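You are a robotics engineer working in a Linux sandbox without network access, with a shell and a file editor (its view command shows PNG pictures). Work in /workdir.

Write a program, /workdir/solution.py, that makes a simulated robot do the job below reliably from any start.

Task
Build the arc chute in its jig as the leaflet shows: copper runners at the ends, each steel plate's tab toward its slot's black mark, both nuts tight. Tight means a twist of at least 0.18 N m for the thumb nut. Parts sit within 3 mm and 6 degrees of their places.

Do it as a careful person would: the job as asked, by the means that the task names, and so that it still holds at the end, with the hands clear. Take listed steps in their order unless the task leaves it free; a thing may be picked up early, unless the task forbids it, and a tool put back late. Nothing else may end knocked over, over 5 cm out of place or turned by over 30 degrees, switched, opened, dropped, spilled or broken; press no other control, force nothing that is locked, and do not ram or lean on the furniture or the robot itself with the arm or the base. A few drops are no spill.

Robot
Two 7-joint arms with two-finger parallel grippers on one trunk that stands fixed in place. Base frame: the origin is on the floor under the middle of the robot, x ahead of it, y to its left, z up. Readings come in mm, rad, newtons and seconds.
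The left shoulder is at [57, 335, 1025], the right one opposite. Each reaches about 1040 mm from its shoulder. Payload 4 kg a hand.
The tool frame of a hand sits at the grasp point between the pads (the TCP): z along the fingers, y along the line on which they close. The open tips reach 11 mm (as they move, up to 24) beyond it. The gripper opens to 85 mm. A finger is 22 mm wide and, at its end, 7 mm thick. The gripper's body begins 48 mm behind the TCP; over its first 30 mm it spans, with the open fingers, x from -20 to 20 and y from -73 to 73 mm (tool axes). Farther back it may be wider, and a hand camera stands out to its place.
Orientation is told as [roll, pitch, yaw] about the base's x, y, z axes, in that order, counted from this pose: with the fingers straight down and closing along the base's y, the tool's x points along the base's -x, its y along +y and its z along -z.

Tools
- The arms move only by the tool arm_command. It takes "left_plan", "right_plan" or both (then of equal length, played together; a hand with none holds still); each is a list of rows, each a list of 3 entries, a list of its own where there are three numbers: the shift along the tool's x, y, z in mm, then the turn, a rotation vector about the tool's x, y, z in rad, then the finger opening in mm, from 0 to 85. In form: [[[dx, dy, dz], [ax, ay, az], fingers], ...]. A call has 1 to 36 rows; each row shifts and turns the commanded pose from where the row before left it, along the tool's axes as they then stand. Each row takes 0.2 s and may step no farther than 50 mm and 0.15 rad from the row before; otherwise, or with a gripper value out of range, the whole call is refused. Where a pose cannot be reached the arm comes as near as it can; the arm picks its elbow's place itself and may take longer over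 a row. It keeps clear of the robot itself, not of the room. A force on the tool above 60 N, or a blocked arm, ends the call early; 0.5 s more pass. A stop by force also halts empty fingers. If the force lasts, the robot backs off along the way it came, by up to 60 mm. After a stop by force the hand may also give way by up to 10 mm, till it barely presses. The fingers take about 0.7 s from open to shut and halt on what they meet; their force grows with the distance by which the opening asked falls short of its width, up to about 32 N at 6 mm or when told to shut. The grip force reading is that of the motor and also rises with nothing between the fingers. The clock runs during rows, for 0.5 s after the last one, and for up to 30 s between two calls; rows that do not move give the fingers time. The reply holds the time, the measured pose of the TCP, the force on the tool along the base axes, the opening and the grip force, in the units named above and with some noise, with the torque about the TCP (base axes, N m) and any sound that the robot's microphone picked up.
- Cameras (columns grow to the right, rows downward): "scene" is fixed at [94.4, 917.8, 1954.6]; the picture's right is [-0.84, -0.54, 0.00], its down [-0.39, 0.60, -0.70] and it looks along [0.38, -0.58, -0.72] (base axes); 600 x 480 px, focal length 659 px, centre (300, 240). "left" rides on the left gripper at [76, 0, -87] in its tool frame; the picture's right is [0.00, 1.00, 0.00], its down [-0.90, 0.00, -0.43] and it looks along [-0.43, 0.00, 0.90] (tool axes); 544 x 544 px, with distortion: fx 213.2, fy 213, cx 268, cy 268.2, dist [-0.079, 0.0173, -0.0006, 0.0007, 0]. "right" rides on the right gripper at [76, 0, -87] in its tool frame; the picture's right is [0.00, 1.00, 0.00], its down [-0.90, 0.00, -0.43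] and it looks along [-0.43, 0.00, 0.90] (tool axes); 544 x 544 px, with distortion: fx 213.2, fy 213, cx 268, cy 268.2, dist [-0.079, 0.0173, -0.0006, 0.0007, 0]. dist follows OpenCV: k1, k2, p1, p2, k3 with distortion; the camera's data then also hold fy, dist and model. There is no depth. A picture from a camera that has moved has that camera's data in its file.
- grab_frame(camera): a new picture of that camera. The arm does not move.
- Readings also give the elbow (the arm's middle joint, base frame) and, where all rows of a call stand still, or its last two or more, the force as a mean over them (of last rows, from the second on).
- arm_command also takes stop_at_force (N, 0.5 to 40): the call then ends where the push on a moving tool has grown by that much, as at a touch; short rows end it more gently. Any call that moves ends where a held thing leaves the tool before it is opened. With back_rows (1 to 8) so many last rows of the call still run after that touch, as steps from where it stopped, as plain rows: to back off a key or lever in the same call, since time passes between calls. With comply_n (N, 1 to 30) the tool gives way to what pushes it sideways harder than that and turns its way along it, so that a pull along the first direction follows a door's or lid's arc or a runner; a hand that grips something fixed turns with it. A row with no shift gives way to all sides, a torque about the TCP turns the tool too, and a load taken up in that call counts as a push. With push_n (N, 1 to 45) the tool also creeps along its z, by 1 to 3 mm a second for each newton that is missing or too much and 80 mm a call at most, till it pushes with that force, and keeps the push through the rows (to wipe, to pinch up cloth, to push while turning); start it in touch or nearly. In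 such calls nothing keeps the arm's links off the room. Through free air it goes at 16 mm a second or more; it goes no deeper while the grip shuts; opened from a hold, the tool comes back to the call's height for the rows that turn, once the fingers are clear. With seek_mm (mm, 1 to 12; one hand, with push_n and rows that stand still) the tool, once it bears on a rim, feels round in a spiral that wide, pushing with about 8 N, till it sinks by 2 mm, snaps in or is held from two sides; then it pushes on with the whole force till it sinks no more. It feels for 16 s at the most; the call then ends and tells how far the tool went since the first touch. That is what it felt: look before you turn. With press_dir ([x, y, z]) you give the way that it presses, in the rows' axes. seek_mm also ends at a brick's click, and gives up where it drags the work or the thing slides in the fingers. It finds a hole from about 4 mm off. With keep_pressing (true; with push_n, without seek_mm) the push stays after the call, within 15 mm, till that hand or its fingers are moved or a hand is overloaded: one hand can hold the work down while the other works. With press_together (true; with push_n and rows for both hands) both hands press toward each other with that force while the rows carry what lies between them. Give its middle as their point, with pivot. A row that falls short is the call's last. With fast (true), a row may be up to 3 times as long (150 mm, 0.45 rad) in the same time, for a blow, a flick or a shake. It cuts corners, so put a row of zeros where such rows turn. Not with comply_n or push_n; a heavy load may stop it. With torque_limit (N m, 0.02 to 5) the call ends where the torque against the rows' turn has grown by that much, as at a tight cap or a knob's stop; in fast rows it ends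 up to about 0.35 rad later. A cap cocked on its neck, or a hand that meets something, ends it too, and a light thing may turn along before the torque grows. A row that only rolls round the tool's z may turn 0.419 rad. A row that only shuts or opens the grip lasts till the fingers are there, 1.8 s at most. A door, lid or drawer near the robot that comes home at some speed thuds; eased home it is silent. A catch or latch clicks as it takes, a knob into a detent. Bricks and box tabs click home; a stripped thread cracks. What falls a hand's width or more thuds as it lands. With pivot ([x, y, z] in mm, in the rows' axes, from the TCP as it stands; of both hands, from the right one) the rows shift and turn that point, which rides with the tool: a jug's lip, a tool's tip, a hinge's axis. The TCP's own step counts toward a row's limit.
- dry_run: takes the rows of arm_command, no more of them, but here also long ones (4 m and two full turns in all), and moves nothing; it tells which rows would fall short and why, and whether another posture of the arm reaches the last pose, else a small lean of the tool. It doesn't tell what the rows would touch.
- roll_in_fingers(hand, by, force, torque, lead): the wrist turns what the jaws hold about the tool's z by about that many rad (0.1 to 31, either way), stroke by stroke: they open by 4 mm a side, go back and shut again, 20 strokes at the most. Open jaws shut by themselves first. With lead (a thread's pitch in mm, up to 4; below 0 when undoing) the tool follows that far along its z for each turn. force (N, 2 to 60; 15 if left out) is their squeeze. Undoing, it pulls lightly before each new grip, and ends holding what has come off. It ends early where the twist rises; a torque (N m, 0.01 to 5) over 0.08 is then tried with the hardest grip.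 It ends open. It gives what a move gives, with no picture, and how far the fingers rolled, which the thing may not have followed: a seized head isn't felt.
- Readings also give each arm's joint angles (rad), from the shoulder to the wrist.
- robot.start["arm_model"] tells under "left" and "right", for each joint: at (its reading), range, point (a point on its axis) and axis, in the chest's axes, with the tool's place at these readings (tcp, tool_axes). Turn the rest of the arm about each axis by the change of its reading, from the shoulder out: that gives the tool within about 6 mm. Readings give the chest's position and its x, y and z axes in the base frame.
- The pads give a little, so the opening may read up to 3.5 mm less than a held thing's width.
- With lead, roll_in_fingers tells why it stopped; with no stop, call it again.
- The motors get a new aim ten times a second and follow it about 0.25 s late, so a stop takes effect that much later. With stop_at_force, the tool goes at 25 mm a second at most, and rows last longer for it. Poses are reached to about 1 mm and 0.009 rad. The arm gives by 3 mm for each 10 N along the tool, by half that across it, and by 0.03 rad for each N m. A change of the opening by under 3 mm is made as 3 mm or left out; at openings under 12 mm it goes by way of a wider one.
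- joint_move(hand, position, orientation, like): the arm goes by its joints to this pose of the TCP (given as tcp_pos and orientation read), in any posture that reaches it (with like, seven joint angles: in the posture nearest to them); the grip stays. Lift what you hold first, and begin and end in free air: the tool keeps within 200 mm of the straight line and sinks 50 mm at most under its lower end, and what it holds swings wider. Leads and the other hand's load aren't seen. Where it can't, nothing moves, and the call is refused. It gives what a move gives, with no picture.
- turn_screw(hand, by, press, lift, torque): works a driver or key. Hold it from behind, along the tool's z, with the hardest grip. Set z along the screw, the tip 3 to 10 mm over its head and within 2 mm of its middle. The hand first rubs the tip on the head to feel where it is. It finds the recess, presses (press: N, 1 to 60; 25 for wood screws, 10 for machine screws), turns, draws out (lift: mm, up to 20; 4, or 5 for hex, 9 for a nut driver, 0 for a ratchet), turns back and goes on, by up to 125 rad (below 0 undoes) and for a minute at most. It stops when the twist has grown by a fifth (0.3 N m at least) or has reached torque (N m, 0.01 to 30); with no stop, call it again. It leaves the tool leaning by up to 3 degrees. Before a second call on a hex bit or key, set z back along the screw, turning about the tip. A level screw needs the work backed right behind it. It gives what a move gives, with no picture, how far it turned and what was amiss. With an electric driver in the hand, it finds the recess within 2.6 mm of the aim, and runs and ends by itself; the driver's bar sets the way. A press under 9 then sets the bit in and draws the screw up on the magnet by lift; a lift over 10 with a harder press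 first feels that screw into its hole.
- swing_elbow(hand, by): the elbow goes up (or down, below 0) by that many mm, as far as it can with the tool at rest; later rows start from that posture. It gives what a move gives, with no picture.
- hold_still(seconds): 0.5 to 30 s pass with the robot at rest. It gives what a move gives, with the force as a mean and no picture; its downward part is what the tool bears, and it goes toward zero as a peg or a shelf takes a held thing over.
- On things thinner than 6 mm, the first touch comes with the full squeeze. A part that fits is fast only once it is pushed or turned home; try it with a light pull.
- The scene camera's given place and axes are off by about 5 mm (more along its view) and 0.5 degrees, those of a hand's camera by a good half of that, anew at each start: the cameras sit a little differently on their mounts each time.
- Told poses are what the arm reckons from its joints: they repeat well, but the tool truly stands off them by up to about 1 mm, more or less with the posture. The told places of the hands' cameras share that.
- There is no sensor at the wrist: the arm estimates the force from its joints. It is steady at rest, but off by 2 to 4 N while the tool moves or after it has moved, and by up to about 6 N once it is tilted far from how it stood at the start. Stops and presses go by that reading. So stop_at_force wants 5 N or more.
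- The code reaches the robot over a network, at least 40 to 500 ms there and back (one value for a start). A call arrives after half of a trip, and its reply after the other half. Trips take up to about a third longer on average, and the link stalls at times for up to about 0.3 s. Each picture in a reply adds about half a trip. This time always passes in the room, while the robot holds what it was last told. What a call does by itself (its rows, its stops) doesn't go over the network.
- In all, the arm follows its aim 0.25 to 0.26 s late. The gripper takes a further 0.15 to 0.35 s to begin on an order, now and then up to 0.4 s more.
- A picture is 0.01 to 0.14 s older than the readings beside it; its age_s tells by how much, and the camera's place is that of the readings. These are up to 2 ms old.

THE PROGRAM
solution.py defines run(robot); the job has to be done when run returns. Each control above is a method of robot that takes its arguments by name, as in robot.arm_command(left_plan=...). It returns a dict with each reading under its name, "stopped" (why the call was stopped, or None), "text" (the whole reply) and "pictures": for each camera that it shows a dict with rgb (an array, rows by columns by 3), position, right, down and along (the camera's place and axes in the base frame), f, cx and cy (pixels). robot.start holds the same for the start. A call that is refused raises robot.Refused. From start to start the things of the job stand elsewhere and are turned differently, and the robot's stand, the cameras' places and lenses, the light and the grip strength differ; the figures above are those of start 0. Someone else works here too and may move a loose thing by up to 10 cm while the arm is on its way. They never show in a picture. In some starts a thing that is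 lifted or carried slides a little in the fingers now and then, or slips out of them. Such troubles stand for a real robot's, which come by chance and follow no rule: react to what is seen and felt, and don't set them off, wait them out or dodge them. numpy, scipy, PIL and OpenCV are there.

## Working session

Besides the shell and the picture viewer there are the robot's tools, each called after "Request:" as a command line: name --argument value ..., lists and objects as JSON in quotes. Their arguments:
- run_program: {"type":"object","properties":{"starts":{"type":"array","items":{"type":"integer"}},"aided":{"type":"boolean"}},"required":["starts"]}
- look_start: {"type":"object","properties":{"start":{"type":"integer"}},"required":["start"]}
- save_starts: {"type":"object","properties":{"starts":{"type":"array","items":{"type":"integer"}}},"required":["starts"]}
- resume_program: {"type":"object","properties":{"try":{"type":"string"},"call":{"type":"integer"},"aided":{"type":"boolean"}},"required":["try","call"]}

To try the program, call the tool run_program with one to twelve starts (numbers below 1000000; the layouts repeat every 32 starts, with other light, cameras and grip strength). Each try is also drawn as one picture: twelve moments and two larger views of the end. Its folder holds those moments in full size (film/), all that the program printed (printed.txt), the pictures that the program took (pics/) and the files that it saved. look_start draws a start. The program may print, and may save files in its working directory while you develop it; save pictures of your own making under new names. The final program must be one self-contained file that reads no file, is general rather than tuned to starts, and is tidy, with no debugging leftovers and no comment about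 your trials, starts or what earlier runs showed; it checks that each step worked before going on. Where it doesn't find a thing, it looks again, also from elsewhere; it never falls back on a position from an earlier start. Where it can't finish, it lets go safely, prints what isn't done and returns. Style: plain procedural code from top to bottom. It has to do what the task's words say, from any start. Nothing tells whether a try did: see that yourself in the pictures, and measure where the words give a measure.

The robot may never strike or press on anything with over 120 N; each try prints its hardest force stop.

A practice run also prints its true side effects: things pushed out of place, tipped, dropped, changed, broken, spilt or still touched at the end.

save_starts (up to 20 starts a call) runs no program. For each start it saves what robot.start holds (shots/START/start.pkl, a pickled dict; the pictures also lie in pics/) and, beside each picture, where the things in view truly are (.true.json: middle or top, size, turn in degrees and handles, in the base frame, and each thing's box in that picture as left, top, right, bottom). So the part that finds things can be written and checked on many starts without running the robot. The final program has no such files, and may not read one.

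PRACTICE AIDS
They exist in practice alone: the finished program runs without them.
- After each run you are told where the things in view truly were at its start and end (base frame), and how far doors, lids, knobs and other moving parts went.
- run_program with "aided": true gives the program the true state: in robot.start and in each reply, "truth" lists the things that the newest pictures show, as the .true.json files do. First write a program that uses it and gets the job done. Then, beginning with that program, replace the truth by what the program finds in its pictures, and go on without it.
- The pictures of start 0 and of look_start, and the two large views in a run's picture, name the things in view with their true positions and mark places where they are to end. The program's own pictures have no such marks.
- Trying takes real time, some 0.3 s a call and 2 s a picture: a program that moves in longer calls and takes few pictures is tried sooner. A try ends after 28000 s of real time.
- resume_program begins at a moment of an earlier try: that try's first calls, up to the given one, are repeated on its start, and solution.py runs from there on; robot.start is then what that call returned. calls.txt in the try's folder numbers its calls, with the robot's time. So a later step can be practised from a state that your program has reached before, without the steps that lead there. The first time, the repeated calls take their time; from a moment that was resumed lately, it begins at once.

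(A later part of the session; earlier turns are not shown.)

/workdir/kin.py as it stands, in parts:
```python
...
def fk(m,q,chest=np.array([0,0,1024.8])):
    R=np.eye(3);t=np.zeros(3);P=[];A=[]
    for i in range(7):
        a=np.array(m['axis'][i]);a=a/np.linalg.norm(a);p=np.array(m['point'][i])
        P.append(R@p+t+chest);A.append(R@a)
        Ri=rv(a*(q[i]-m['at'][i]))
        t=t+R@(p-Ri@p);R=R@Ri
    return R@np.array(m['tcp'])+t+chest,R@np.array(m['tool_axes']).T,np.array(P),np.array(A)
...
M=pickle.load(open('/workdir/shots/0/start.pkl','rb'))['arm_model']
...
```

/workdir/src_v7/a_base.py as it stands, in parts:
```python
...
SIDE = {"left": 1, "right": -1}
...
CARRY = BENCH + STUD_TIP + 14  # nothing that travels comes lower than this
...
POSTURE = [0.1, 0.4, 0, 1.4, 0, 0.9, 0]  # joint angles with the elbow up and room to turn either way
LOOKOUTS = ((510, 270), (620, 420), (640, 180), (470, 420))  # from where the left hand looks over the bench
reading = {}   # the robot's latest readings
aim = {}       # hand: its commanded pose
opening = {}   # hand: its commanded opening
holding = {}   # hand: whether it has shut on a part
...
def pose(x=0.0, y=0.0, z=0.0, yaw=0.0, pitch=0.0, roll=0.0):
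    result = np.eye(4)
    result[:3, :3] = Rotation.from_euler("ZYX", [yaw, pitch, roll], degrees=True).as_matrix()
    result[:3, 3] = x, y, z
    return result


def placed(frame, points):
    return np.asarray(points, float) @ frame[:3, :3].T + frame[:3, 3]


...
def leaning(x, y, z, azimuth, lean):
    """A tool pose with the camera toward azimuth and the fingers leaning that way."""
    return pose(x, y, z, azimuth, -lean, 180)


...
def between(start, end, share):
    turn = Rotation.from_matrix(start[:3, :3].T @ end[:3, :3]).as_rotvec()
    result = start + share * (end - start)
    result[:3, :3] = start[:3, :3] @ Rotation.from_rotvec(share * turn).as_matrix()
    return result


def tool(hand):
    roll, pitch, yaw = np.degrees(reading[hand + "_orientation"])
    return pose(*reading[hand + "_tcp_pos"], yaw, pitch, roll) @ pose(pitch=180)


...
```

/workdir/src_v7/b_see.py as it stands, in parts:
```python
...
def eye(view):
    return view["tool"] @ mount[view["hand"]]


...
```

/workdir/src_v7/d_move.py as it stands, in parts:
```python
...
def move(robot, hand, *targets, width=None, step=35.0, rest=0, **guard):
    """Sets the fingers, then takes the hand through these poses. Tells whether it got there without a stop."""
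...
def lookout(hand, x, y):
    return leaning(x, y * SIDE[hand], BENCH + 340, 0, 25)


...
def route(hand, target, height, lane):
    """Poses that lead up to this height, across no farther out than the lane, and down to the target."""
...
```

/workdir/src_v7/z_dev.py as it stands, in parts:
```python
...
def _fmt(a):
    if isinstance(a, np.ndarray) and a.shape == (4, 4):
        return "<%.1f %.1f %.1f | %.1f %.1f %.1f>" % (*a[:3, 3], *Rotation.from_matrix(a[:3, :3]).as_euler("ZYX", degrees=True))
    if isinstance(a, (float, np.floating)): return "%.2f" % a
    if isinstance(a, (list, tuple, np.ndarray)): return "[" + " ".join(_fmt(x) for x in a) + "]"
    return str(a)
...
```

```bash
cd /workdir; cat mkx.py; cat mk.sh build.sh; cat kin.py; for s in 137 139; do echo == $s; tail -22 runs/045_start$s/log.txt | cut -c1-260; done
```

```text
from replay import *
import subprocess
run,k=sys.argv[1],int(sys.argv[2]);S._F['echo']=0
src=subprocess.check_output(['python3','state.py',run,str(k)]).decode()
try:
    vs,odd=setup(run,k);pl=[(np.round(p,3).tolist(),t) for p,t in S.plates]
except Exception: rec(run,k);pl=[]
sh=round(S.housing['left'][1,3]/50)*50
src+=f"    things['rack'] = [pose(750, {sh} + y, 740) for y in (280, -280)]\n    plates[:] = [(np.array(p), t) for p, t in {pl}]\n"
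open('tests/x.py','w').write(src+sys.stdin.read());print(len(pl),'plates',sorted(round(p[1][3]) for p,t in pl))
#!/bin/bash
# dev build with a test body that replaces run()
cd /workdir; cat src/[a-y]_*.py tests/$1.py src/z_dev.py > solution.py; python3 -c "import solution"
#!/bin/bash
cd /workdir
if [ "$1" = final ]; then cat src/[a-y]_*.py | grep -v "#dev" | sed -e :a -e "/^\n*$/{\$d;N;ba" -e "}" > solution.py; else cat src/[a-z]_*.py > solution.py; fi
python3 -c "import solution"; wc -l solution.py
import numpy as np, pickle
from scipy.spatial.transform import Rotation as Rot
R0=np.diag([-1.,1,-1])
def rv(v): return Rot.from_rotvec(v).as_matrix()
def tool(yaw,tilt,az=0):
    # yaw of the hand, then lean the fingers forward (toward azimuth az) by tilt; degrees
    ax=np.array([np.sin(np.radians(az)),-np.cos(np.radians(az)),0])
    return rv(ax*np.radians(tilt))@rv([0,0,np.radians(yaw)])@R0
def eul(R): return Rot.from_matrix(R@R0).as_euler('xyz')
def fk(m,q,chest=np.array([0,0,1024.8])):
    R=np.eye(3);t=np.zeros(3);P=[];A=[]
    for i in range(7):
        a=np.array(m['axis'][i]);a=a/np.linalg.norm(a);p=np.array(m['point'][i])
        P.append(R@p+t+chest);A.append(R@a)
        Ri=rv(a*(q[i]-m['at'][i]))
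        t=t+R@(p-Ri@p);R=R@Ri
    return R@np.array(m['tcp'])+t+chest,R@np.array(m['tool_axes']).T,np.array(P),np.array(A)
def ik(m,p,R,q0,it=100):
    q=np.array(q0,float);lo,hi=np.array(m['range']).T
    for _ in range(it):
        pp,RR,P,A=fk(m,q)
        e=np.r_[(p-pp)/300,Rot.from_matrix(R@RR.T).as_rotvec()]
        if np.linalg.norm(e)<1e-4: return q,True
        J=np.vstack([np.cross(A,pp-P).T/300,A.T])
        dq=J.T@np.linalg.solve(J@J.T+1e-4*np.eye(6),e)
        dq*=min(1,0.3/np.abs(dq).max())
        q=np.clip(q+dq,lo,hi)
    return q,False
M=pickle.load(open('/workdir/shots/0/start.pkl','rb'))['arm_model']
if __name__=='__main__':
    np.set_printoptions(precision=2,suppress=True,linewidth=150)
    print(fk(M['left'],[0.293, 0.644, 0.463, 0.976, -0.271, 1.574, -3.058])[:2])
    print(fk(M['right'],[0.298, 0.651, 0.464, 0.962, -0.271, 1.583, -3.065])[:2])
    for h,s in(('left',1),('right',-1)):
      for p,y,t in [((750,280,840),180,20),((750,0,870),180,20),((750,0,870),180,30),((750,0,870),0,20),((750,-60,870),180,30),((764,280,840),180,0),((750,280,840),0,20),((620,280,840),90,0)]:
        for j3 in(-.6,0,.6):
          for j7 in ((0,) if y else (-2.9,2.9)):
            q,ok=ik(M[h],np.array(p)*[1,s,1],tool(y,t),[0.2,0.9,j3,0.9,0,1.2,j7])
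            print(h,p,y,t,ok,q,fk(M[h],q)[2][3])
== 137
104 t252 r fit_plates>fit_plate>fit_plate>recover_plate>pick_up>park>travel>reach_for <469.5 -450.8 1079.9 | 0.2 -24.9 -179.8> w 85.3 F [-0.6, -0.5, -1.0] Tz 0.0 J-0.6,0.0,-0.1,1.8,-0.2,0.9,0.5  
105 t256 l fit_plates>fit_plate>fit_plate>recover_plate>pick_up>travel>reach_for <683.8 205.1 801.9 | -26.5 -0.2 -179.7> w 58.0 F [0.0, 1.0, 0.5] Tz 0.2 J0.6,1.1,1.0,1.1,2.3,-1.3,-2.4  
106 t258 l fit_plates>fit_plate>fit_plate>recover_plate>pick_up <684.5 204.7 764.9 | -27.0 -0.1 -179.8> w 58.0 F [0.4, -0.1, -2.2] Tz 0.02 J0.6,1.2,1.0,1.1,2.2,-1.3,-2.4  
107 t261 l fit_plates>fit_plate>fit_plate>recover_plate>pick_up <683.2 205.4 759.7 | -26.9 0.0 180.0> w 58.0 F [-0.1, -0.1, 0.8] Tz 0.07 J0.6,1.2,0.9,1.1,2.2,-1.3,-2.4  STOP stopped in row 8 (left hand): the force on the tool changed by as much as was asked; t
# touched <-0.5 -0.1 -3.1 | 0.2 0.0 -0.0>
108 t262 l fit_plates>fit_plate>fit_plate>recover_plate>pick_up>seize>grip <683.7 205.1 762.0 | -26.8 -0.1 180.0> w 44.1 F [-1.2, 0.8, 5.3] Tz 0.09 J0.6,1.2,1.0,1.1,2.2,-1.3,-2.4  
109 t264 l fit_plates>fit_plate>fit_plate>recover_plate>pick_up>reach_for <684.4 204.9 821.6 | -26.9 -0.2 180.0> w 44.1 F [0.4, -0.6, -1.2] Tz 0.18 J0.6,1.1,1.0,1.0,2.3,-1.4,-2.4  
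110 t265 l fit_plates>fit_plate>fit_plate>recover_plate>pick_up>reach_for <682.7 205.2 822.5 | -26.9 -0.1 180.0> w 44.1 F [0.7, 1.1, -1.9] Tz 0.08 J0.6,1.1,1.0,1.0,2.3,-1.4,-2.4  
# odd {'left hand out of reach, approached as far as the arm can': 'row 9 (row 9: joint 6, 7 at its end (1 is at the shoulder); short by 13.0 mm and 0.14 rad)'}
111 t268 l fit_plates>fit_plate>fit_plate>recover_plate>pick_up>hand_over>travel>reach_for <616.0 139.6 849.8 | 9.9 14.4 179.4> w 44.1 F [1.0, 0.9, 0.1] Tz 0.18 J0.7,1.4,1.7,0.9,1.6,-2.1,-3.1  
# odd {'left hand out of reach, approached as far as the arm can': 'row 1 (row 1: joint 6, 7 at its end (1 is at the shoulder); short by 11.0 mm and 0.122 rad)'}
112 t269 l fit_plates>fit_plate>fit_plate>recover_plate>pick_up>hand_over>travel>reach_for <613.9 139.5 850.2 | 10.3 14.2 178.9> w 44.1 F [1.6, 1.3, 0.3] Tz 0.17 J0.7,1.4,1.7,0.9,1.6,-2.0,-3.1  
# NOTE short <610.0 -4.7 836.6 | 90.0 44.9 180.0> [0.68 1.41 1.74 0.94 1.61 -2.05 -3.05] [row 1 (row 1: joint 6, 7 at its end (1 is at the shoulder); short by 11.0 mm and 0.122 rad)]
# odd {'left hand out of reach, approached as far as the arm can': 'row 3 (row 3: joint 6, 7 at its end (1 is at the shoulder); short by 34.0 mm and 0.0 rad)'}
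113 t270 l fit_plates>fit_plate>fit_plate>recover_plate>pick_up>hand_over>travel>unwind <596.9 135.3 914.3 | 10.3 14.2 178.9> w 44.1 F [0.8, 0.3, -0.8] Tz 0.07 J0.7,1.3,1.6,0.9,1.8,-2.1,-3.1  
# UNFINISHED it found no way there; nothing moved
114 t274 l withdraw>put_down>travel>reach_for <656.0 442.0 798.1 | 10.0 13.8 -179.3> w 44.1 F [-0.2, 1.5, -0.3] Tz 0.19 J0.2,1.4,1.4,0.8,2.0,-1.8,-2.7  
115 t276 l withdraw>put_down>travel>reach_for <611.1 432.7 828.2 | 17.0 16.9 -179.8> w 44.1 F [0.7, -0.4, -1.0] Tz 0.07 J0.2,1.3,1.4,1.0,2.0,-1.8,-2.7  
# NOTE short <583.9 421.5 852.3 | 21.8 18.7 180.0> [0.22 1.31 1.40 0.96 2.01 -1.84 -2.70] [row 3 (row 3: joint 6, 7 at its end (1 is at the shoulder); short by 34.0 mm and 0.0 rad)]
# odd {'left hand out of reach, approached as far as the arm can': 'row 7 (row 7: joint 6, 7 at its end (1 is at the shoulder); short by 18.0 mm and 0.0 rad)'}
116 t278 l withdraw>put_down>travel>unwind <590.6 429.3 1053.0 | 16.9 16.6 179.9> w 44.1 F [1.3, 0.0, -2.4] Tz 0.03 J-0.0,0.9,0.6,0.6,2.7,-2.1,-3.1  
117 t280 r withdraw>park>travel>reach_for <469.9 -450.2 1080.0 | 0.2 -24.9 -179.8> w 85.3 F [0.1, -0.8, -1.3] Tz 0.07 J-0.6,0.0,-0.1,1.8,-0.2,0.9,0.5  
== 139
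312 t805 l fit_plates>fit_plate>fit_plate>recover_plate>pick_up>travel>reach_for <617.1 404.4 800.6 | 7.8 0.2 -179.8> w 58.3 F [1.5, -0.7, -0.9] Tz 0.0 J0.3,0.9,0.8,1.4,2.5,-1.1,-2.7  
313 t807 l fit_plates>fit_plate>fit_plate>recover_plate>pick_up <617.8 404.4 764.3 | 7.7 0.1 -179.8> w 58.3 F [0.5, -0.8, -0.7] Tz -0.01 J0.3,1.0,0.7,1.4,2.4,-1.0,-2.6  
314 t810 l fit_plates>fit_plate>fit_plate>recover_plate>pick_up <618.4 404.4 759.4 | 7.8 -0.1 179.8> w 58.3 F [0.5, -1.7, 0.9] Tz 0.0 J0.2,1.0,0.7,1.4,2.4,-1.0,-2.6  STOP stopped in row 8 (left hand): the force on the tool changed by as much as was asked; the 
# touched <0.7 0.2 -2.8 | -0.1 0.1 -0.2>
315 t812 l fit_plates>fit_plate>fit_plate>recover_plate>pick_up>seize>grip <619.1 405.7 761.9 | 7.6 -0.2 -179.9> w 43.9 F [1.6, 0.7, 4.4] Tz -0.14 J0.2,1.0,0.7,1.4,2.4,-1.0,-2.6  
316 t814 l fit_plates>fit_plate>fit_plate>recover_plate>pick_up>reach_for <618.4 404.4 820.9 | 7.6 0.1 179.8> w 43.9 F [-0.2, -0.4, -0.8] Tz -0.11 J0.3,0.9,0.8,1.4,2.4,-1.1,-2.6  
317 t815 l fit_plates>fit_plate>fit_plate>recover_plate>pick_up>reach_for <618.6 405.0 822.2 | 7.6 -0.3 180.0> w 43.9 F [-0.5, -0.8, -0.8] Tz -0.11 J0.3,0.9,0.8,1.4,2.4,-1.1,-2.6  
# odd {'left hand out of reach, approached as far as the arm can': 'row 6 (row 6: joint 6, 7 at its end (1 is at the shoulder); short by 10.0 mm and 0.052 rad)'}
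318 t818 l fit_plates>fit_plate>fit_plate>recover_plate>pick_up>hand_over>travel>reach_for <614.2 279.4 851.4 | 32.3 13.5 179.6> w 43.9 F [1.2, -1.0, -2.0] Tz -0.19 J0.5,1.4,1.8,1.1,1.6,-2.0,-3.1  
# odd {'left hand out of reach, approached as far as the arm can': 'row 1 (row 1: joint 6, 7 at its end (1 is at the shoulder); short by 31.0 mm and 0.122 rad)'}
319 t819 l fit_plates>fit_plate>fit_plate>recover_plate>pick_up>hand_over>travel>reach_for <612.5 277.8 850.4 | 32.6 13.8 179.6> w 43.9 F [0.7, -1.8, -2.0] Tz -0.1 J0.5,1.4,1.8,1.1,1.6,-2.0,-3.1  
# NOTE short <610.0 -3.5 835.5 | 90.0 44.8 180.0> [0.52 1.42 1.76 1.14 1.65 -2.05 -3.06] [row 1 (row 1: joint 6, 7 at its end (1 is at the shoulder); short by 31.0 mm and 0.122 rad)]
# odd {'left hand out of reach, approached as far as the arm can': 'row 2 (row 2: joint 6, 7 at its end (1 is at the shoulder); short by 34.0 mm and 0.0 rad)'}
320 t820 l fit_plates>fit_plate>fit_plate>recover_plate>pick_up>hand_over>travel>unwind <606.3 272.2 883.1 | 32.5 13.7 179.1> w 43.9 F [0.4, -1.8, -2.0] Tz -0.06 J0.5,1.3,1.7,1.1,1.7,-2.1,-3.1  
# UNFINISHED it found no way there; nothing moved
# odd {'left hand out of reach, approached as far as the arm can': 'row 11 (row 11: joint 6, 7 at its end (1 is at the shoulder); short by 12.0 mm and 0.0 rad)'}
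321 t824 l withdraw>put_down>travel>reach_for <644.9 558.0 905.6 | 32.0 13.3 179.4> w 43.9 F [-0.1, -1.6, 0.2] Tz -0.05 J-0.2,1.3,1.6,0.4,1.7,-2.1,-3.1  
322 t825 l withdraw>put_down>travel>reach_for <626.2 544.4 872.3 | 37.1 16.1 179.5> w 43.9 F [0.6, -0.8, -0.6] Tz -0.17 J-0.1,1.3,1.5,0.6,1.8,-2.0,-3.0  
# NOTE short <613.1 532.7 852.3 | 40.9 18.5 180.0> [-0.11 1.31 1.47 0.63 1.83 -2.00 -3.04] [row 11 (row 11: joint 6, 7 at its end (1 is at the shoulder); short by 12.0 mm and 0.0 rad)]
# odd {'left hand out of reach, approached as far as the arm can': 'row 4 (row 4: joint 6, 7 at its end (1 is at the shoulder); short by 11.0 mm and 0.0 rad)'}
323 t826 l withdraw>put_down>travel>unwind <594.0 532.1 984.8 | 37.1 15.9 179.5> w 43.9 F [0.1, -1.1, -2.0] Tz -0.16 J-0.1,1.1,1.2,0.6,2.2,-2.0,-3.1  
324 t828 r withdraw>park>travel>reach_for <469.9 -449.6 1080.2 | -0.3 -25.0 180.0> w 85.2 F [-1.8, -1.3, -2.7] Tz 0.25 J-0.2,-0.0,0.2,1.8,-0.2,0.9,0.5  
```

```bash
cd /workdir; cat > flips.py <<'E'
import glob,re,collections,sys
for f in sorted(glob.glob('runs/0[3-9][0-9]_*/log.txt')):
    if int(f[5:8])<int(sys.argv[1]): continue
    st={'l':None,'r':None}
    for ln in open(f):
        m=re.match(r'(\d+) t\d+ ([lr]) (\S*) <(.*?)> w (\S+) .* J(\S+)',ln)
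        if not m: continue
        q=[float(x) for x in m[6].split(',')];h=m[2]
        fl=q[5]<0 and abs(q[4])>1.5
        if fl and st[h] is None: st[h]=[m[1],m[3],q[5],abs(q[6]),m[4],set()]
        if fl: st[h][2]=min(st[h][2],q[5]);st[h][3]=max(st[h][3],abs(q[6]));last=m[3]
        if not fl and st[h]:
            s=st[h];print(f[5:17],h,s[0],'>'.join(s[1].split('>')[-5:-1])[-44:],s[4][:40],s[2],s[3],'end',m[1],'>'.join(m[3].split('>')[-2:]));st[h]=None
E
python3 flips.py 30 | grep -v search_plate | cut -c1-170 | tail -50; python3 flips.py 30 | grep -c search_plate
```

```text
031_start33/ l 101 right_nut>set_down>carry_part>travel 621.0 250.4 797.0 | -89.7 -34.9 -179.9 -1.4 2.4 end 118 park>unwind
032_start100 r 654 right_nut>set_down>carry_part>travel 640.1 -239.9 797.1 | 89.7 -35.0 -179.8 -1.5 2.3 end 674 park>unwind
032_start102 l 109 fit_plate>recover_plate>pick_up>travel 795.3 184.3 832.3 | -1.2 -16.0 -177.1 -1.3 3.0 end 122 park>unwind
032_start102 r 724 right_nut>set_down>carry_part>travel 599.0 -220.1 797.5 | 89.8 -35.2 -179.8 -1.4 2.4 end 739 park>unwind
032_start103 r 209 fit_plate>recover_plate>pick_up>travel 728.9 -213.0 841.0 | 1.1 0.1 178.6 -1.7 3.0 end 222 park>unwind
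032_start105 l 119 fit_plate>recover_plate>pick_up>travel 587.8 431.7 801.0 | -113.5 0.0 179.9 -1.1 2.8 end 134 park>unwind
039_start112 l 286 bring>thread>carry_part>travel 623.4 -43.2 812.4 | -89.6 -34.9 -179.9 -1.5 3.0 end 300 park>unwind
039_start114 r 462 start_nut>bring>thread>travel 716.2 -37.8 906.8 | 23.9 -34.9 -179.6 -1.0 2.4 end 473 park>unwind
040_start118 r 358 recover_plate>make_room>grasp>travel 577.5 -45.0 878.1 | 68.9 -35.0 179.9 -1.3 3.0 end 374 park>unwind
040_start118 l 545 bring>thread>carry_part>travel 624.2 -43.4 848.0 | -90.0 -35.1 180.0 -1.5 3.1 end 559 park>unwind
040_start120 r 323 bring>thread>carry_part>travel 627.8 -58.6 862.9 | 89.9 -35.1 -179.8 -1.4 2.9 end 337 park>unwind
040_start121 l 593 bring>thread>carry_part>travel 622.8 9.0 848.8 | -90.2 -35.3 -180.0 -1.5 2.8 end 607 park>unwind
040_start122 l 118 fit_plate>recover_plate>pick_up>travel 661.1 191.2 802.5 | 0.9 -0.2 179.9 -1.3 2.9 end 132 park>unwind
040_start123 r 426 lay_down>set_down>carry_part>travel 620.9 -268.0 792.3 | 90.0 -35.3 179.9 -1.1 2.5 end 435 park>unwind
040_start123 l 502 recover_plate>make_room>grasp>travel 603.5 145.1 898.0 | -96.1 -35.2 -179.9 -1.1 3.1 end 518 park>unwind
040_start123 r 675 bring>thread>carry_part>travel 627.5 -58.5 862.4 | 89.5 -34.9 -179.7 -1.5 2.9 end 691 park>unwind
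040_start124 l 190 fit_plate>recover_plate>pick_up>travel 672.2 351.2 798.8 | -133.6 0.0 -180.0 -1.3 2.8 end 203 park>unwind
040_start124 r 277 fit_plate>recover_plate>pick_up>travel 692.8 -165.3 802.1 | 90.5 0.1 180.0 -1.3 2.7 end 292 park>unwind
040_start124 r 695 right_nut>set_down>carry_part>travel 570.9 -199.6 796.8 | 90.2 -35.2 -179.8 -1.3 2.4 end 713 park>unwind
040_start127 r 80 fit_plate>recover_plate>pick_up>travel 619.5 -121.9 796.8 | 5.1 -16.0 179.9 -1.1 2.6 end 89 park>unwind
040_start127 l 451 lay_down>set_down>carry_part>travel 772.9 383.4 812.6 | -29.9 -35.0 179.8 -0.9 2.9 end 459 park>unwind
040_start127 l 481 recover_plate>make_room>grasp>travel 773.0 380.6 897.5 | -26.8 -34.8 179.9 -0.9 2.9 end 496 park>unwind
041_start128 r 542 fit_plate>recover_plate>pick_up>travel 597.3 -151.3 801.5 | 166.4 0.0 180.0 -1.3 2.6 end 557 park>unwind
041_start129 l 363 lay_down>set_down>carry_part>travel 731.9 479.5 814.8 | -0.1 -35.1 180.0 -1.0 2.8 end 372 park>unwind
041_start129 l 812 fit_plate>recover_plate>pick_up>travel 655.8 243.1 801.6 | -0.6 0.1 -179.9 -1.3 2.7 end 826 park>unwind
041_start129 r 881 recover_plate>make_room>grasp>travel 600.3 -229.1 878.4 | 90.3 -35.0 179.9 -1.2 2.8 end 897 park>unwind
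041_start131 l 450 fit_plate>recover_plate>pick_up>travel 544.9 394.4 801.4 | -93.2 0.1 179.7 -1.1 2.9 end 463 park>unwind
041_start131 l 558 fit_plate>recover_plate>pick_up>travel 643.7 432.1 801.7 | -121.8 0.1 -180.0 -1.1 2.7 end 573 park>unwind
041_start131 r 856 recover_plate>make_room>grasp>travel 540.1 -103.4 898.0 | 89.7 -34.9 -179.9 -1.4 2.4 end 871 park>unwind
041_start131 l 985 recover_plate>make_room>grasp>travel 540.7 287.8 879.0 | -90.1 -35.0 179.8 -1.3 1.3 end 994 lay_down>set_down
041_start131 l 996 fit_plate>recover_plate>make_room>lay_down 575.8 -72.4 821.2 | -59.9 -34.6 -179.8 -1.1 2.6 end 1001 park>unwind
041_start132 r 835 bring>thread>carry_part>travel 628.2 -8.4 862.4 | 89.7 -35.1 -179.6 -1.4 3.0 end 850 park>unwind
041_start133 r 548 bring>thread>carry_part>travel 625.9 -9.9 864.2 | 90.0 -34.8 179.8 -1.5 2.9 end 564 park>unwind
045_start136 r 56 fit_plate>recover_plate>pick_up>travel 659.8 -302.8 802.1 | 87.5 -0.1 -179.9 -1.1 2.7 end 70 park>unwind
045_start136 r 638 bring>thread>carry_part>travel 628.2 -7.8 862.4 | 89.7 -34.8 -179.9 -1.4 2.9 end 654 park>unwind
045_start138 l 155 recover_plate>make_room>grasp>travel 595.4 288.0 898.4 | -51.3 -35.1 -179.9 -1.2 1.0 end 158 make_room>grasp
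045_start138 l 161 fit_plate>recover_plate>make_room>grasp 594.1 289.1 813.4 | -51.1 -35.1 -179.8 -1.2 2.6 end 169 park>unwind
045_start138 l 187 fit_plate>recover_plate>pick_up>travel 605.6 177.7 804.0 | -20.9 7.9 -179.9 -1.4 2.9 end 200 park>unwind
045_start138 r 424 fit_plate>recover_plate>pick_up>travel 689.9 -187.5 816.9 | 6.4 0.1 178.3 -1.4 2.8 end 437 park>unwind
045_start140 l 105 fit_plate>recover_plate>pick_up>travel 731.7 183.8 839.8 | -0.7 -16.0 -177.2 -1.3 2.9 end 118 park>unwind
045_start140 r 551 bring>thread>carry_part>travel 627.3 -58.6 862.8 | 89.7 -35.1 180.0 -1.4 3.0 end 565 park>unwind
045_start141 l 104 fit_plate>recover_plate>pick_up>travel 677.8 244.3 796.5 | -0.5 0.0 180.0 -1.3 2.8 end 117 park>unwind
045_start141 r 408 fit_plate>recover_plate>pick_up>travel 786.8 -183.0 834.1 | 2.7 -15.9 176.3 -1.6 3.1 end 422 park>unwind
045_start142 l 193 fit_plate>recover_plate>pick_up>travel 570.2 215.8 801.3 | -10.4 0.2 180.0 -1.2 2.7 end 207 park>unwind
045_start143 l 90 fit_plate>recover_plate>pick_up>travel 586.2 226.7 804.1 | -112.4 8.2 -179.9 -1.1 2.8 end 103 park>unwind
045_start143 l 304 fit_plate>recover_plate>pick_up>travel 625.9 294.1 802.8 | -134.1 0.0 -180.0 -1.3 2.6 end 320 park>unwind
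045_start143 r 513 bring>thread>carry_part>travel 628.9 -59.1 864.1 | 90.2 -35.2 179.7 -1.4 3.1 end 527 park>unwind
0
```

```bash
cd /workdir; cat src/f_stack.py
```

```text
# ---------------------------------------------------------------- hood, filter and grille

SEAT = {"hood": 53.0, "filter": 92.0, "grille": 100.0}  # heights of the seated parts' undersides
NUT_SEAT = 112.0


def clasp(kind, part, azimuth, lean):
    """The tool pose that holds a level part across its width, the pads ending above its underside."""
    tip, angle = tip_reach(SIZE[kind][1]), np.radians(lean)
    height = {"hood": 21, "filter": 1, "grille": 1}.get(kind, 2) + tip * np.cos(angle) + 11 * np.sin(angle)
    return pose(*part[:3, 3], azimuth) @ leaning((6 - tip) * np.sin(angle), 0, height, 0, lean)


def over_studs(hand, kind, along):
    """Where this hand holds a part before it lowers it; along is the part's place along the housing."""
    spot = housing[hand] @ pose(0, along, CARRY - BENCH, -90 * SIDE[hand])
    if kind != "nut":
        return spot
    return pose(*spot[:3, 3], np.degrees(np.arctan2(spot[1, 3] - 335 * SIDE[hand], spot[0, 3] - 57)))


def plan_grip(kind, part, along):
    """The best way to grip a part, and whether it can go from there straight to its place; None if there is none."""
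    if kind == "nut":
        ways = itertools.product(SIDE, range(-180, 180, 10), range(20, 56, 5), [0], [0])
    else:
        offsets = (0, 25, -25, 50, -50, 75, -75) if kind in SEAT else [0]
        ways = itertools.product(SIDE, (0, 180), range(20, 56, 5), (0, 10, -10, 20, -20), offsets)
    best, least, boxes = None, np.inf, obstacles(part)
    for hand, turn, lean, skew, offset in ways:
        hold = clasp(kind, part @ pose(offset), heading(part) + turn + skew, lean)
        target = over_studs(hand, kind, along)
        direct = skew == offset == 0 and lean < 50 and reachable(hand, clasp(kind, target, heading(target), lean))
        cost = 0.3 * (abs(lean - 34) + abs(offset)) + abs(skew) + 30 * (not direct) + norm(stretch(hand, hold)) / 100
        if cost > least or not reachable(hand, hold) or not reachable(hand, raised(hold, CARRY - BENCH)):
            continue
        span = SIZE[kind][1] / np.cos(np.radians(skew)) + 22 * np.tan(np.radians(abs(skew)))
        for margin in (11, 7, 4):
            width = min(span + 2 * margin, 85)
            room = min(clearance(placed(raised(hold, up), hand_points(width)), boxes) for up in (0, 20, 50, 100))
            total = cost + 0.3 * (11 - margin) + 5 * max(7 - room, 0)
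            if room > 0 and total < least:
                least, best = total, (hand, pose(offset, yaw=turn), skew, lean, width, direct)
    LOG("plan", kind, part, least, best)  #dev
    return best


def carry_part(robot, hand, kind, held, place):
    """Takes the held part to above a place on the bench, no higher than the things on the way demand."""
    body, boxes = np.vstack([hand_points(SIZE[kind][1]), placed(held, hull(kind))]), obstacles()
    for height in (30, 65, 100, CARRY - BENCH):
        target = raised(place, height) @ inv(held)
        way = route(hand, target, target[2, 3], 650)
        passed = [between(*leg, share) for leg in zip(way, way[1:]) for share in (0.25, 0.5, 0.75, 1)]
        if all(clearance(placed(frame, body), boxes) > 4 for frame in passed):
            break
    LOG("carry", kind, height)  #dev
    travel(robot, hand, target, target[2, 3], 650)


def set_down(robot, hand, kind, held, place):
    """Carries the held part to a place on the bench and opens the fingers a little."""
    carry_part(robot, hand, kind, held, place)
    reach_for(robot, hand, raised(place, 25) @ inv(held))
    move(robot, hand, raised(place, -2) @ inv(held), step=3, stop_at_force=8)
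    check_hold()
    grip(robot, hand, SIZE[kind][1] + 8)


def lay_down(robot, hand, kind, held, along, avoid=None):
    """Lays the held part on the bare bench, away from a place to avoid, where it can be gripped well."""
    length, width, _ = SIZE[kind]
    footprint = [(x, y, 0) for x in np.linspace(-length, length, 9) / 2 for y in (-width / 2, 0, width / 2)]
    places = [pose(x, y, BENCH, yaw * SIDE[hand])
              for x in range(540, 800, 20) for y in range(-560, 561, 20) for yaw in (-90, -60, -30, 0)]
    marks = np.array([placed(place, footprint) for place in places])
    free = bare_bench(marks).min(axis=1) > 20
    if avoid is not None:
        free &= norm(marks[..., :2] - avoid[:2], axis=2).min(axis=1) > 110
    for place in sorted(itertools.compress(places, free), key=lambda place: abs(place[1, 3] - housing[hand][1, 3])):
        hold = place @ inv(held)
        if reachable(hand, raised(hold, CARRY - BENCH)) and clearance(placed(hold, hand_points(85)), obstacles()) > 8:
            plan = plan_grip(kind, place, along)
            if plan and plan[-1]:
                set_down(robot, hand, kind, held, place)
                reach_for(robot, hand, raised(aim[hand], 60))
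                return
    put_down(robot, hand)


def tip_over(robot, hand, kind, width):
    """Lets go of a part that stands on its long edge, and pushes it over toward the barer side."""
    grip(robot, hand, width)
    hold = raised(aim[hand], 0.65 * SIZE[kind][1])
    ends = [hold @ pose(0, side * (width / 2 + 0.6 * SIZE[kind][2] + 10)) for side in (1, -1)]
    end = max(ends, key=lambda frame: bare_bench(frame[:3, 3]))
    move(robot, hand, hold, end, step=4, stop_at_force=10)


def grasp(robot, kind, rough, along, exact):
    """Grips a part and lifts it a little; if exact, only where a close look bears out its rough pose.

    Returns the hand, the part's pose in it, and whether it is held fit for its place; None if it failed.
    """
    plan, aloft = plan_grip(kind, rough, along), rough[2, 3] > BENCH
    if plan is None:
        if not aloft:
            rake(robot, placed(rough, hull(kind)), rough)
        return None
    hand, handle, skew, lean, width, direct = plan
    hold = clasp(kind, rough @ handle, heading(rough @ handle) + skew, lean)
    park(robot, OTHER[hand])
    travel(robot, hand, raised(hold, 115), width=85, rest=1)
    part = refine(look(robot, hand), edges_of(kind), rough)
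    if part is None:
        if exact or aloft:
            return None
        part, direct = rough, False
    hold = part @ inv(rough) @ hold
    reach_for(robot, hand, raised(hold, 45), width=width, step=20)
    direct &= move(robot, hand, hold, step=5, stop_at_force=10)
    seize(robot, hand)
    thickness = reading[hand + "_width"] + 1
    if abs(thickness - SIZE[kind][1]) > 3.5:
        if kind in SEAT and abs(thickness - SIZE[kind][2]) < 3.5 and not aloft:
            tip_over(robot, hand, kind, width)
        grip(robot, hand, width)
        return None
    # The pads turn the part square with them; its x axis is counted the way that the fingers lean.
    part = part @ handle @ pose(yaw=skew) @ pose(-handle[0, 3] * handle[0, 0])
    gripped = refine(look(robot, hand), edges_of(kind), part)
    LOG("gripped", gripped is not None and inv(part) @ gripped)  #dev
    direct &= gripped is not None and norm(gripped[:3, 3] - part[:3, 3]) < 2.5
    held, things[kind] = inv(tool(hand)) @ part, [frame for frame in things.get(kind, []) if frame is not rough]
    reach_for(robot, hand, raised(aim[hand], CARRY - part[2, 3] if aloft else 30), step=10)
    return hand, held, direct and not aloft


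def on_top(kind, along):
    """Where the survey shows this kind of part on what is built so far, apart from the nut on the other stud."""
    other = placed(housing["left"], (0, -along, 0))
    found = find(surveyed, kind, 2, SEAT.get(kind, NUT_SEAT))
    return [frame for frame in found if kind != "nut" or norm(frame[:2, 3] - other[:2]) > 15]


def take(robot, kind, along):
    """Picks up a part, first moving it if it lies awkwardly. Returns the hand and the part's pose in it."""
    for attempt in range(10):
        survey(robot, LOOSE, max(attempt - 1, 0))
        for rough in sorted(things[kind], key=lambda frame: -along * frame[1, 3]) or on_top(kind, along):
            if kind == "nut" and rough[2, 3] == BENCH and right_nut(robot, rough, along):
                break
            grasped = grasp(robot, kind, rough, along, attempt < 3)
            if grasped:
                hand, held, direct = grasped
                if direct:
                    return hand, held
                lay_down(robot, hand, kind, held, along)
                break
    raise Unfinished(f"the {kind} could not be found or picked up")


def thread(robot, hand, kind, held, along):
    """Feeds the held part on to the studs. Returns its pose in the hand."""
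    spot = over_studs(hand, kind, along)
    give = (1, 1, 1.6, 0.01, 0.01, 0.01) if kind == "nut" else (0.3, 0.6, 3, 0.3, 2, 0.3)
    carry_part(robot, hand, kind, held, pose(-45 - SIZE[kind][1], 0, BENCH - CARRY) @ spot)
    travel(robot, hand, spot @ inv(held), (spot @ inv(held))[2, 3], rest=1)
    for miss in (0, 1.5, -1.5, 1.5j, -1.5j):
        held = measure_held(look(robot, hand), hand, held, edges_of(kind), give)
        above = spot @ pose(miss.real, miss.imag)
        above = above @ pose(*_F.get("miss", (0, 0)))  #dev
        reach_for(robot, hand, raised(above, -4) @ inv(held), raised(above, -9) @ inv(held), step=4)
        move(robot, hand, raised(above, -26) @ inv(held), step=1.5, stop_at_force=6)
        check_hold()
        LOG("entered", kind, miss, tool(hand) @ held)  #dev
        if (tool(hand) @ held)[2, 3] > BENCH + STUD_TIP - 5:
            move(robot, hand, rest=3, push_n=10, seek_mm=4, press_dir=(-tool(hand)[2, :3]).tolist())
            check_hold()
            LOG("NOTE sought", kind, tool(hand) @ held, (reading["stopped"] or "")[28:70])  #dev
        if (tool(hand) @ held)[2, 3] < BENCH + STUD_TIP - 5:
            return held
        reach_for(robot, hand, spot @ inv(held), step=10, rest=1)
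    put_down(robot, hand)
    raise Lost(hand)


def bring(robot, kind, along):
    """Fetches a part and lets it go on the studs. Returns the hand, or None if the part slipped on the way there."""
    try:
        hand, held = take(robot, kind, along)
        held = thread(robot, hand, kind, held, along)
        if kind in SEAT:
            drop = (tool(hand) @ held)[2, 3] - BENCH - SEAT[kind]
            move(robot, hand, raised(aim[hand], 0.5 - drop), step=4, stop_at_force=12)
            LOG("down", kind, tool(hand) @ held)  #dev
    except Lost as lost:
        hand = lost.args[0]
        LOG("LOST", kind, tool(hand))  #dev
    arrived = norm(tool(hand)[:2, 3] - over_studs(hand, kind, along)[:2, 3]) < 40
    grip(robot, hand, SIZE[kind][1] + 14)
    reach_for(robot, hand, raised(aim[hand], 50), step=20, rest=1)
    return hand if arrived else None


def stack(robot, kind):
    """Sets the hood, the filter or the grille on the studs and presses it home."""
    _, width, height = SIZE[kind]
    for _ in range(6):
        hand = bring(robot, kind, 0)
        if hand is None:
            continue
        seat = housing[hand] @ pose(z=SEAT[kind], yaw=90)
        top = placed(seat, (0, 0, height))
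        proud = press(robot, hand, top, -90 * SIDE[hand], 35, width - 8, STUD_TIP + 6 - SEAT[kind])
        survey(robot, ())
        if -4.5 < proud < 3 and all(norm(part[:2, 3] - seat[:2, 3]) < 10 for part in on_top(kind, 0)):
            stacked.append((seat, SIZE[kind]))
            return
    raise Unfinished(f"the {kind} could not be seated")


# ---------------------------------------------------------------- thumb nuts

def nut_outline(view, rough):
    """A nut's pose, from the brass that shows round a place, and whether it stands on its rim, the hole along x."""
    x, y = np.mgrid[-32:33, -32:33]
    cells = placed(rough, np.dstack([x, y, np.full(x.shape, 15)]))
    shade = kinds(colour_at(view, cells))["nut"]
    brass = cells[shade > (0.9 if np.sum(shade > 0.9) > 330 else 0)][:, :2]
    if len(brass) < 200:
        return None, False
    spreads, axes = np.linalg.eigh(np.cov(brass.T))
    LOG("outline", len(brass), spreads)  #dev
    return pose(*brass.mean(axis=0), BENCH, heading(axes)), spreads[1] > 1.5 * spreads[0]


def tipping(hand, on_rim):
    """Tool poses, counted from a nut's place, that grip it, swing it over by a quarter turn and set it down again."""
    before, after, shift = (13.5, 8, -3) if on_rim else (8, 13.5, 4.5)
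    swing = [(before, 52), *((20, lean) for lean in np.linspace(52, -38, 10)), (after - 1, -38)]
    tips = pose(shift, 0, 2.5 - tip_reach(27))
    return [leaning(0, 0, height, -90 * SIDE[hand], lean) @ tips for height, lean in swing]


def right_nut(robot, rough, along):
    """Looks and feels whether a nut lies on its rim or upside down, and if so turns it over. Tells whether it did."""
    plan = plan_grip("nut", rough, along)
    if plan is None:
        return False
    hand, azimuth, lean = plan[0], heading(rough @ plan[1]), plan[3]
    park(robot, OTHER[hand])
    travel(robot, hand, raised(clasp("nut", rough, azimuth, lean), 115), width=85, rest=1)
    nut, on_rim = nut_outline(look(robot, hand), rough)
    if nut is None:
        return False
    # Half-open tips meet an upright nut's top, but pass the boss of one that lies upside down.
    if not on_rim and press(robot, hand, placed(nut, (0, 0, SIZE["nut"][2])), azimuth, lean, 20) > -2.7:
        return False
    LOG("NOTE right", nut, on_rim)  #dev
    kind = "nut on rim" if on_rim else "nut"
    things["nut"] = [frame for frame in things["nut"] if frame is not rough]
    grasped = grasp(robot, kind, nut, along, False)
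    if not grasped:
        return True
    hand, held, _ = grasped
    spot = turning_spot(hand, tipping(hand, True) + tipping(hand, False))
    set_down(robot, hand, kind, held, spot @ pose(yaw=-90 * SIDE[hand]))
    for quarter in ([True] if on_rim else [False, True]):
        first, *swing, last = (spot @ hold for hold in tipping(hand, quarter))
        reach_for(robot, hand, raised(aim[hand], 3), *(swing[::-1] if aim[hand][2, 0] < 0 else []), first, step=5)
        seize(robot, hand)
        reach_for(robot, hand, *swing, step=5)
        move(robot, hand, last, step=1.5, stop_at_force=8)
        check_hold()
        grip(robot, hand, 34)
    reach_for(robot, hand, raised(aim[hand], 50), step=15)
    return True


def start_nut(robot, along):
    """Sets a nut on the stud at this place along the housing."""
    for _ in range(6):
        hand = bring(robot, "nut", along)
        if hand:
            nut = housing[hand] @ pose(0, along, NUT_SEAT + 5)
            if refine(look(robot, hand), edges_of("nut"), nut, (8, 4, 2)) is not None:
                return
    raise Unfinished("a nut could not be set on its stud")


def stroke(robot, hand, nut, lean, limit):
    """Grips the nut and turns it by a third of a turn, or until the twist reaches the limit. Returns the angle."""
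    turns = heading(nut) + np.linspace(60, -60, 17)
    holds = [clasp("nut", nut, turn, lean) for turn in turns]
    back = [hold for hold, turn in zip(holds[1:], turns[1:]) if turn > heading(tool(hand))]
    # The stroke is begun with open fingers, so that the joints' friction is not taken for twist.
    move(robot, hand, *back[::-1], clasp("nut", nut, turns[0] + 5, lean), holds[0], width=38, step=6)
    grip(robot, hand, 0)
    if reading[hand + "_width"] < 23:
        raise Lost(hand)
    move(robot, hand, *holds[1:], torque_limit=limit)
    LOG("stroke", turns[0] - heading(tool(hand)), limit, nut[2, 3], reading[hand + "_width"])  #dev
    return turns[0] - heading(tool(hand))


def tighten(robot, hand):
    """Runs the nut on this hand's side down to the grille and beyond, and tells whether it then withstands a twist."""
    seat = raised(over_studs(hand, "nut", STUD * SIDE[hand]), BENCH + NUT_SEAT - CARRY)
    turns = heading(seat) + np.linspace(60, -60, 5)
    lean = next(lean for lean in range(20, 60, 3)
                if all(reachable(hand, clasp("nut", raised(seat, 30), turn, lean)) for turn in turns))
    height = 6.0  # the thread's pitch is 1 mm
    for _ in range(6):
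        last, firm = height < 1.5, 0
        travel(robot, hand, clasp("nut", raised(seat, 40), turns[0], lean), width=38)
        while firm < 3 and height > -0.7 * last:
            turned = stroke(robot, hand, raised(seat, max(height, 0) + 1), lean, 0.45)
            height, firm = height - turned / 360, (firm + 1) * (turned < 50)
        tight = last and stroke(robot, hand, raised(seat, 1), lean, 0.22) < 100
        grip(robot, hand, 38)
        reach_for(robot, hand, raised(aim[hand], 45), step=20)
        if tight:
            return True
        height = max(press(robot, hand, placed(seat, (0, 0, SIZE["nut"][2])), heading(seat), 30, 1), 0)
    return False


def fasten(robot, hand):
    """Tightens the nut on this hand's side, setting it on again if it has come off. Tells whether it is tight."""
    for _ in range(3):
        park(robot, OTHER[hand])
        park(robot, hand, *LOOKOUTS[0])
        try:
            return tighten(robot, hand)
        except Lost:
            grip(robot, hand, 38)
            start_nut(robot, STUD * SIDE[hand])
    return False
```

```bash
cd /workdir; python3 - <<'E'
from kin import *
np.set_printoptions(precision=2,suppress=True,linewidth=150)
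m=M['left'];print(np.array(m['range']).T)
p,R,P,A=fk(m,[0.1,0.4,0,1.4,0,0.9,0]);print(p,(P-p)@R,A@R,sep='\n')
E
awk '/^(53[0-9]|54[0-9]|55[0-9]|56[0-5]) t/' runs/040_start123/log.txt | head -0; for f in 040_start118:545:559 045_start143:513:527; do IFS=: read r a b <<<$f; awk -v a=$a -v b=$b '$1>=a-2 && $1<=b && $2 ~ /^t/ {n=split($4,s,">"); print $1,$3,s[n-2]">"s[n-1]">"s[n],$5,$6,$7,$9,$10,$20}' runs/$r/log.txt; done; grep -c "NOTE short" runs/0[34]*/log.txt | grep -v ":0"
```

```text
[[-3.05 -2.2  -3.05  0.03 -3.05 -2.04 -3.05]
 [ 3.05  2.2   3.05  2.53  3.05  2.04  3.05]]
[ 659.08  268.5  1061.1 ]
[[-614.87   -1.41 -108.39]
 [-560.07   -6.81 -224.5 ]
 [-403.16  -13.19 -364.69]
 [-246.32   -6.77 -504.87]
 [ -82.99   -0.46 -375.27]
 [  -0.07   -0.3  -309.5 ]
 [  -0.03   -0.07 -142.  ]]
[[-0.43  0.    0.9 ]
 [ 0.   -1.    0.  ]
 [ 0.75 -0.   -0.67]
 [-0.   -1.    0.  ]
 [ 0.78  0.    0.62]
 [-0.   -1.    0.  ]
 [ 0.   -0.    1.  ]]
544 l take>grasp>reach_for <594.2 268.9 813.1 6.4 -35.0 J0.7,0.7,0.7,2.1,0.8,-0.3,-1.2
545 l carry_part>travel>reach_for <624.2 -43.4 848.0 -90.0 -35.1 J0.4,0.9,0.2,1.2,2.2,-1.0,-1.3
546 l thread>travel>reach_for <725.1 -43.0 924.8 -90.1 -34.9 J0.4,1.1,0.3,0.5,2.2,-1.4,-1.7
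548 l bring>thread>reach_for <725.5 -43.0 921.1 -90.1 -34.1 J0.4,1.1,0.3,0.5,2.3,-1.4,-1.7
549 l bring>bring>thread <725.9 -43.6 903.7 -90.1 -34.1 J0.4,1.1,0.3,0.6,2.2,-1.4,-1.7
550 l stack>bring>bring <725.8 -43.8 842.8 -90.0 -34.2 J0.4,1.2,0.3,0.6,2.2,-1.3,-1.6
551 l bring>bring>grip <725.9 -43.9 842.9 -90.0 -34.3 J0.4,1.2,0.3,0.6,2.2,-1.3,-1.6
552 l bring>bring>reach_for <725.7 -43.8 892.2 -90.0 -34.2 J0.4,1.1,0.3,0.6,2.3,-1.3,-1.7
553 l press>travel>reach_for <724.6 -47.4 935.5 -89.9 -34.8 J0.4,1.1,0.3,0.5,2.2,-1.4,-1.7
554 l >stack>press <725.1 -46.4 855.5 -89.9 -34.8 J0.4,1.2,0.3,0.6,2.2,-1.3,-1.6
555 l stack>press>reach_for <724.5 -46.9 958.3 -90.5 -34.8 J0.4,1.1,0.4,0.4,2.2,-1.5,-1.8
556 l park>travel>reach_for <510.1 270.3 1078.0 0.2 -25.1 J1.5,0.2,1.5,1.8,2.9,-0.9,-3.1
557 l park>travel>reach_for <510.3 270.7 1080.0 0.1 -25.1 J1.5,0.2,1.6,1.8,2.9,-0.9,-3.0
558 l survey>park>unwind <510.2 269.9 1079.8 0.1 -25.1 J1.5,0.2,1.6,1.8,2.9,-0.9,-3.0
559 l survey>park>unwind <509.8 270.0 1079.7 0.3 -25.1 J-0.0,0.1,-0.2,1.8,0.1,0.9,-0.3
512 r take>grasp>reach_for <574.2 -229.7 794.6 -23.2 -35.1 J0.9,0.8,0.7,2.1,0.6,-0.0,-1.5
513 r carry_part>travel>reach_for <628.9 -59.1 864.1 90.2 -35.2 J0.2,0.9,0.1,1.3,2.3,-1.0,-1.2
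514 r thread>travel>reach_for <725.1 -59.5 904.5 90.0 -35.3 J0.2,1.1,0.2,0.8,2.3,-1.4,-1.5
516 r bring>thread>reach_for <725.3 -58.4 894.7 90.1 -34.6 J0.2,1.1,0.2,0.8,2.3,-1.3,-1.5
517 r stack>bring>thread <725.6 -59.4 878.7 90.1 -34.6 J0.2,1.1,0.2,0.8,2.3,-1.3,-1.5
518 r >stack>bring <725.5 -59.1 856.3 90.1 -34.7 J0.2,1.1,0.2,0.8,2.3,-1.3,-1.4
519 r stack>bring>grip <725.4 -59.4 856.7 90.4 -34.4 J0.2,1.1,0.2,0.8,2.3,-1.3,-1.4
520 r stack>bring>reach_for <725.7 -59.7 906.3 90.2 -34.4 J0.2,1.0,0.2,0.8,2.3,-1.3,-1.5
521 r press>travel>reach_for <725.2 -54.0 905.5 90.1 -35.1 J0.2,1.1,0.2,0.8,2.3,-1.3,-1.5
522 r >stack>press <725.6 -53.8 864.5 90.1 -35.1 J0.2,1.1,0.2,0.8,2.3,-1.3,-1.4
523 r stack>press>reach_for <724.7 -53.7 926.9 89.8 -35.0 J0.2,1.0,0.2,0.7,2.3,-1.4,-1.5
524 l park>travel>reach_for <510.1 269.4 1080.2 0.0 -24.8 J-0.3,0.1,-0.5,1.8,0.2,0.9,-0.3
525 r park>travel>reach_for <510.8 -270.2 1080.9 -0.0 -24.8 J1.5,0.2,1.5,1.8,2.9,-0.9,-3.1
526 r survey>park>unwind <510.9 -269.9 1081.1 0.1 -24.8 J1.5,0.2,1.5,1.8,2.9,-0.9,-3.1
527 r survey>park>unwind <510.2 -270.4 1079.6 0.3 -25.2 J-0.0,0.1,-0.2,1.8,0.1,0.9,-0.2
runs/045_start137/log.txt:2
runs/045_start139/log.txt:2
```

```bash
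cd /workdir; cat > tests/x.py <<'E'
def straighten(robot, hand):
    wrist = pose(*placed(aim[hand], (0, 0, -310)))
    straight = np.eye(4)
    straight[:3, :3] = Rotation.align_vectors([wrist[:3, 3] - reading[hand + "_elbow"]], [aim[hand][:3, 2]])[0].as_matrix()
    move(robot, hand, *(wrist @ between(pose(), straight, share) @ inv(wrist) @ aim[hand] for share in np.linspace(0.1, 0.7, 7)))
def run(robot):
    reading.update(robot.start)
    for hand in SIDE:
        aim[hand], opening[hand], holding[hand] = tool(hand), 85, False
    hand = "left"; opening[hand] = 40
    def jm(x, y, like=True):
        t = lookout(hand, x, y)
        try:
            reading.update(robot.joint_move(hand=hand, position=t[:3, 3].tolist(), orientation=[0, np.radians(25), np.pi], **(dict(like=POSTURE) if like else {})))
            print("ok", x, y, reading[hand + "_joint angles"], reading["stopped"], reading[hand + "_width"]); aim[hand] = tool(hand); return True
        except robot.Refused as e:
            print("refused", x, y, e)
    print(reading[hand + "_joint angles"], reading[hand + "_elbow"])
    if jm(*LOOKOUTS[0]): return
    straighten(robot, hand)
    print(reading[hand + "_joint angles"], _fmt(tool(hand)), reading["stopped"])
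    for p in LOOKOUTS:
        if jm(*p): return
E
./mk.sh x
```

```text
(no output)
```

Request:
resume_program --try "045_start137" --call 113

```text
start 137: the program ran to its end; ended at 274 s after 6 calls; force stops 0; side effects: chute plate5 is still touched; picture: runs/046_start137/film.png
truly, at the start (base frame, mm): arc runner middle [750.0, 345.0, 784.0], turned -90.0 degrees; splitter plate middle [750.0, 323.0, 784.0], turned -90.0 degrees; splitter plate middle [750.0, 301.0, 784.0], turned -90.0 degrees; splitter plate middle [750.0, 281.0, 784.0], turned -90.0 degrees; splitter plate middle [750.0, 259.0, 784.0], turned -90.0 degrees; splitter plate middle [750.0, 237.0, 784.0], turned -90.0 degrees; splitter plate middle [750.0, 215.0, 784.0], turned -90.0 degrees; splitter plate middle [750.0, -213.0, 784.0], turned -90.0 degrees; splitter plate middle [750.0, -235.0, 784.0], turned -90.0 degrees; splitter plate middle [750.0, -257.0, 784.0], turned -90.0 degrees; splitter plate middle [750.0, -281.0, 784.0], turned -90.0 degrees; splitter plate middle [750.0, -301.0, 784.0], turned -90.0 degrees; splitter plate middle [750.0, -325.0, 784.0], turned -90.0 degrees; arc runner middle [750.0, -345.0, 784.0], turned -90.0 degrees; chute hood middle [602.0, 214.0, 759.0], turned -94.0 degrees; flame filter middle [551.0, -287.0, 744.0], turned 64.0 degrees
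truly, at the end (base frame, mm): arc runner middle [725.0, 66.0, 791.0], turned -90.0 degrees; splitter plate middle [750.0, 323.0, 784.0], turned -90.0 degrees; splitter plate middle [750.0, 301.0, 784.0], turned -90.0 degrees; splitter plate middle [750.0, 281.0, 784.0], turned -90.0 degrees; splitter plate middle [750.0, 259.0, 784.0], turned -90.0 degrees; splitter plate middle [961.0, 231.0, 1078.0], turned 14.0 degrees; splitter plate middle [726.0, 55.0, 791.0], turned 90.0 degrees; splitter plate middle [750.0, -213.0, 784.0], turned -90.0 degrees; splitter plate middle [750.0, -235.0, 784.0], turned -90.0 degrees; splitter plate middle [750.0, -257.0, 784.0], turned -90.0 degrees; splitter plate middle [750.0, -281.0, 784.0], turned -90.0 degrees; splitter plate middle [750.0, -301.0, 784.0], turned -90.0 degrees; splitter plate middle [750.0, -325.0, 784.0], turned -90.0 degrees; arc runner middle [725.0, -65.0, 791.0], turned -90.0 degrees; chute hood middle [602.0, 214.0, 759.0], turned -94.0 degrees; flame filter middle [551.0, -287.0, 744.0], turned 64.0 degrees
[0.71, 1.258, 1.635, 0.934, 1.789, -2.053, -3.065] [373.0, 76.9, 1147.9]
refused 510 270 it found no way there; nothing moved
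[0.691, 1.37, 1.906, 0.937, 1.506, -0.78, -3.042] <947.1 227.4 1097.1 | 4.2 -67.2 -170.7> None
refused 510 270 it found no way there; nothing moved
refused 620 420 it found no way there; nothing moved
refused 640 180 it found no way there; nothing moved
refused 470 420 it found no way there; nothing moved
```

```bash
cd /workdir; cat > tests/x.py <<'E'
def run(robot):
    reading.update(robot.start)
    for hand in SIDE:
        aim[hand], opening[hand], holding[hand] = tool(hand), 85, False
    hand = "left"; opening[hand] = 40
    def jm(name, t, like=POSTURE):
        e = Rotation.from_matrix(t[:3, :3] @ pose(pitch=180)[:3, :3]).as_euler("xyz")
        try:
            reading.update(robot.joint_move(hand=hand, position=t[:3, 3].tolist(), orientation=e.tolist(), **(dict(like=like) if like else {})))
            print("ok", name, _fmt(tool(hand)), reading[hand + "_joint angles"], reading["stopped"], reading[hand + "_width"]); aim[hand] = tool(hand); return True
        except robot.Refused as e:
            print("refused", name, e)
    jm("same, own", tool(hand), list(reading[hand + "_joint angles"]))
    for z in (1150, 1250):
        for x, y in ((510, 270), (600, 130)):
            if jm(f"{x} {y} {z}", leaning(x, y, z, 0, 25)): return
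    if jm("nolike", lookout(hand, 510, 270), None): return
    travel2 = route(hand, lookout(hand, 510, 270), CARRY + 25, 740)
    move(robot, hand, *travel2)
    print(reading[hand + "_joint angles"], _fmt(tool(hand)), reading["stopped"])
    if jm("after rows", lookout(hand, 510, 270)): return
E
./mk.sh x
```

```text
(no output)
```

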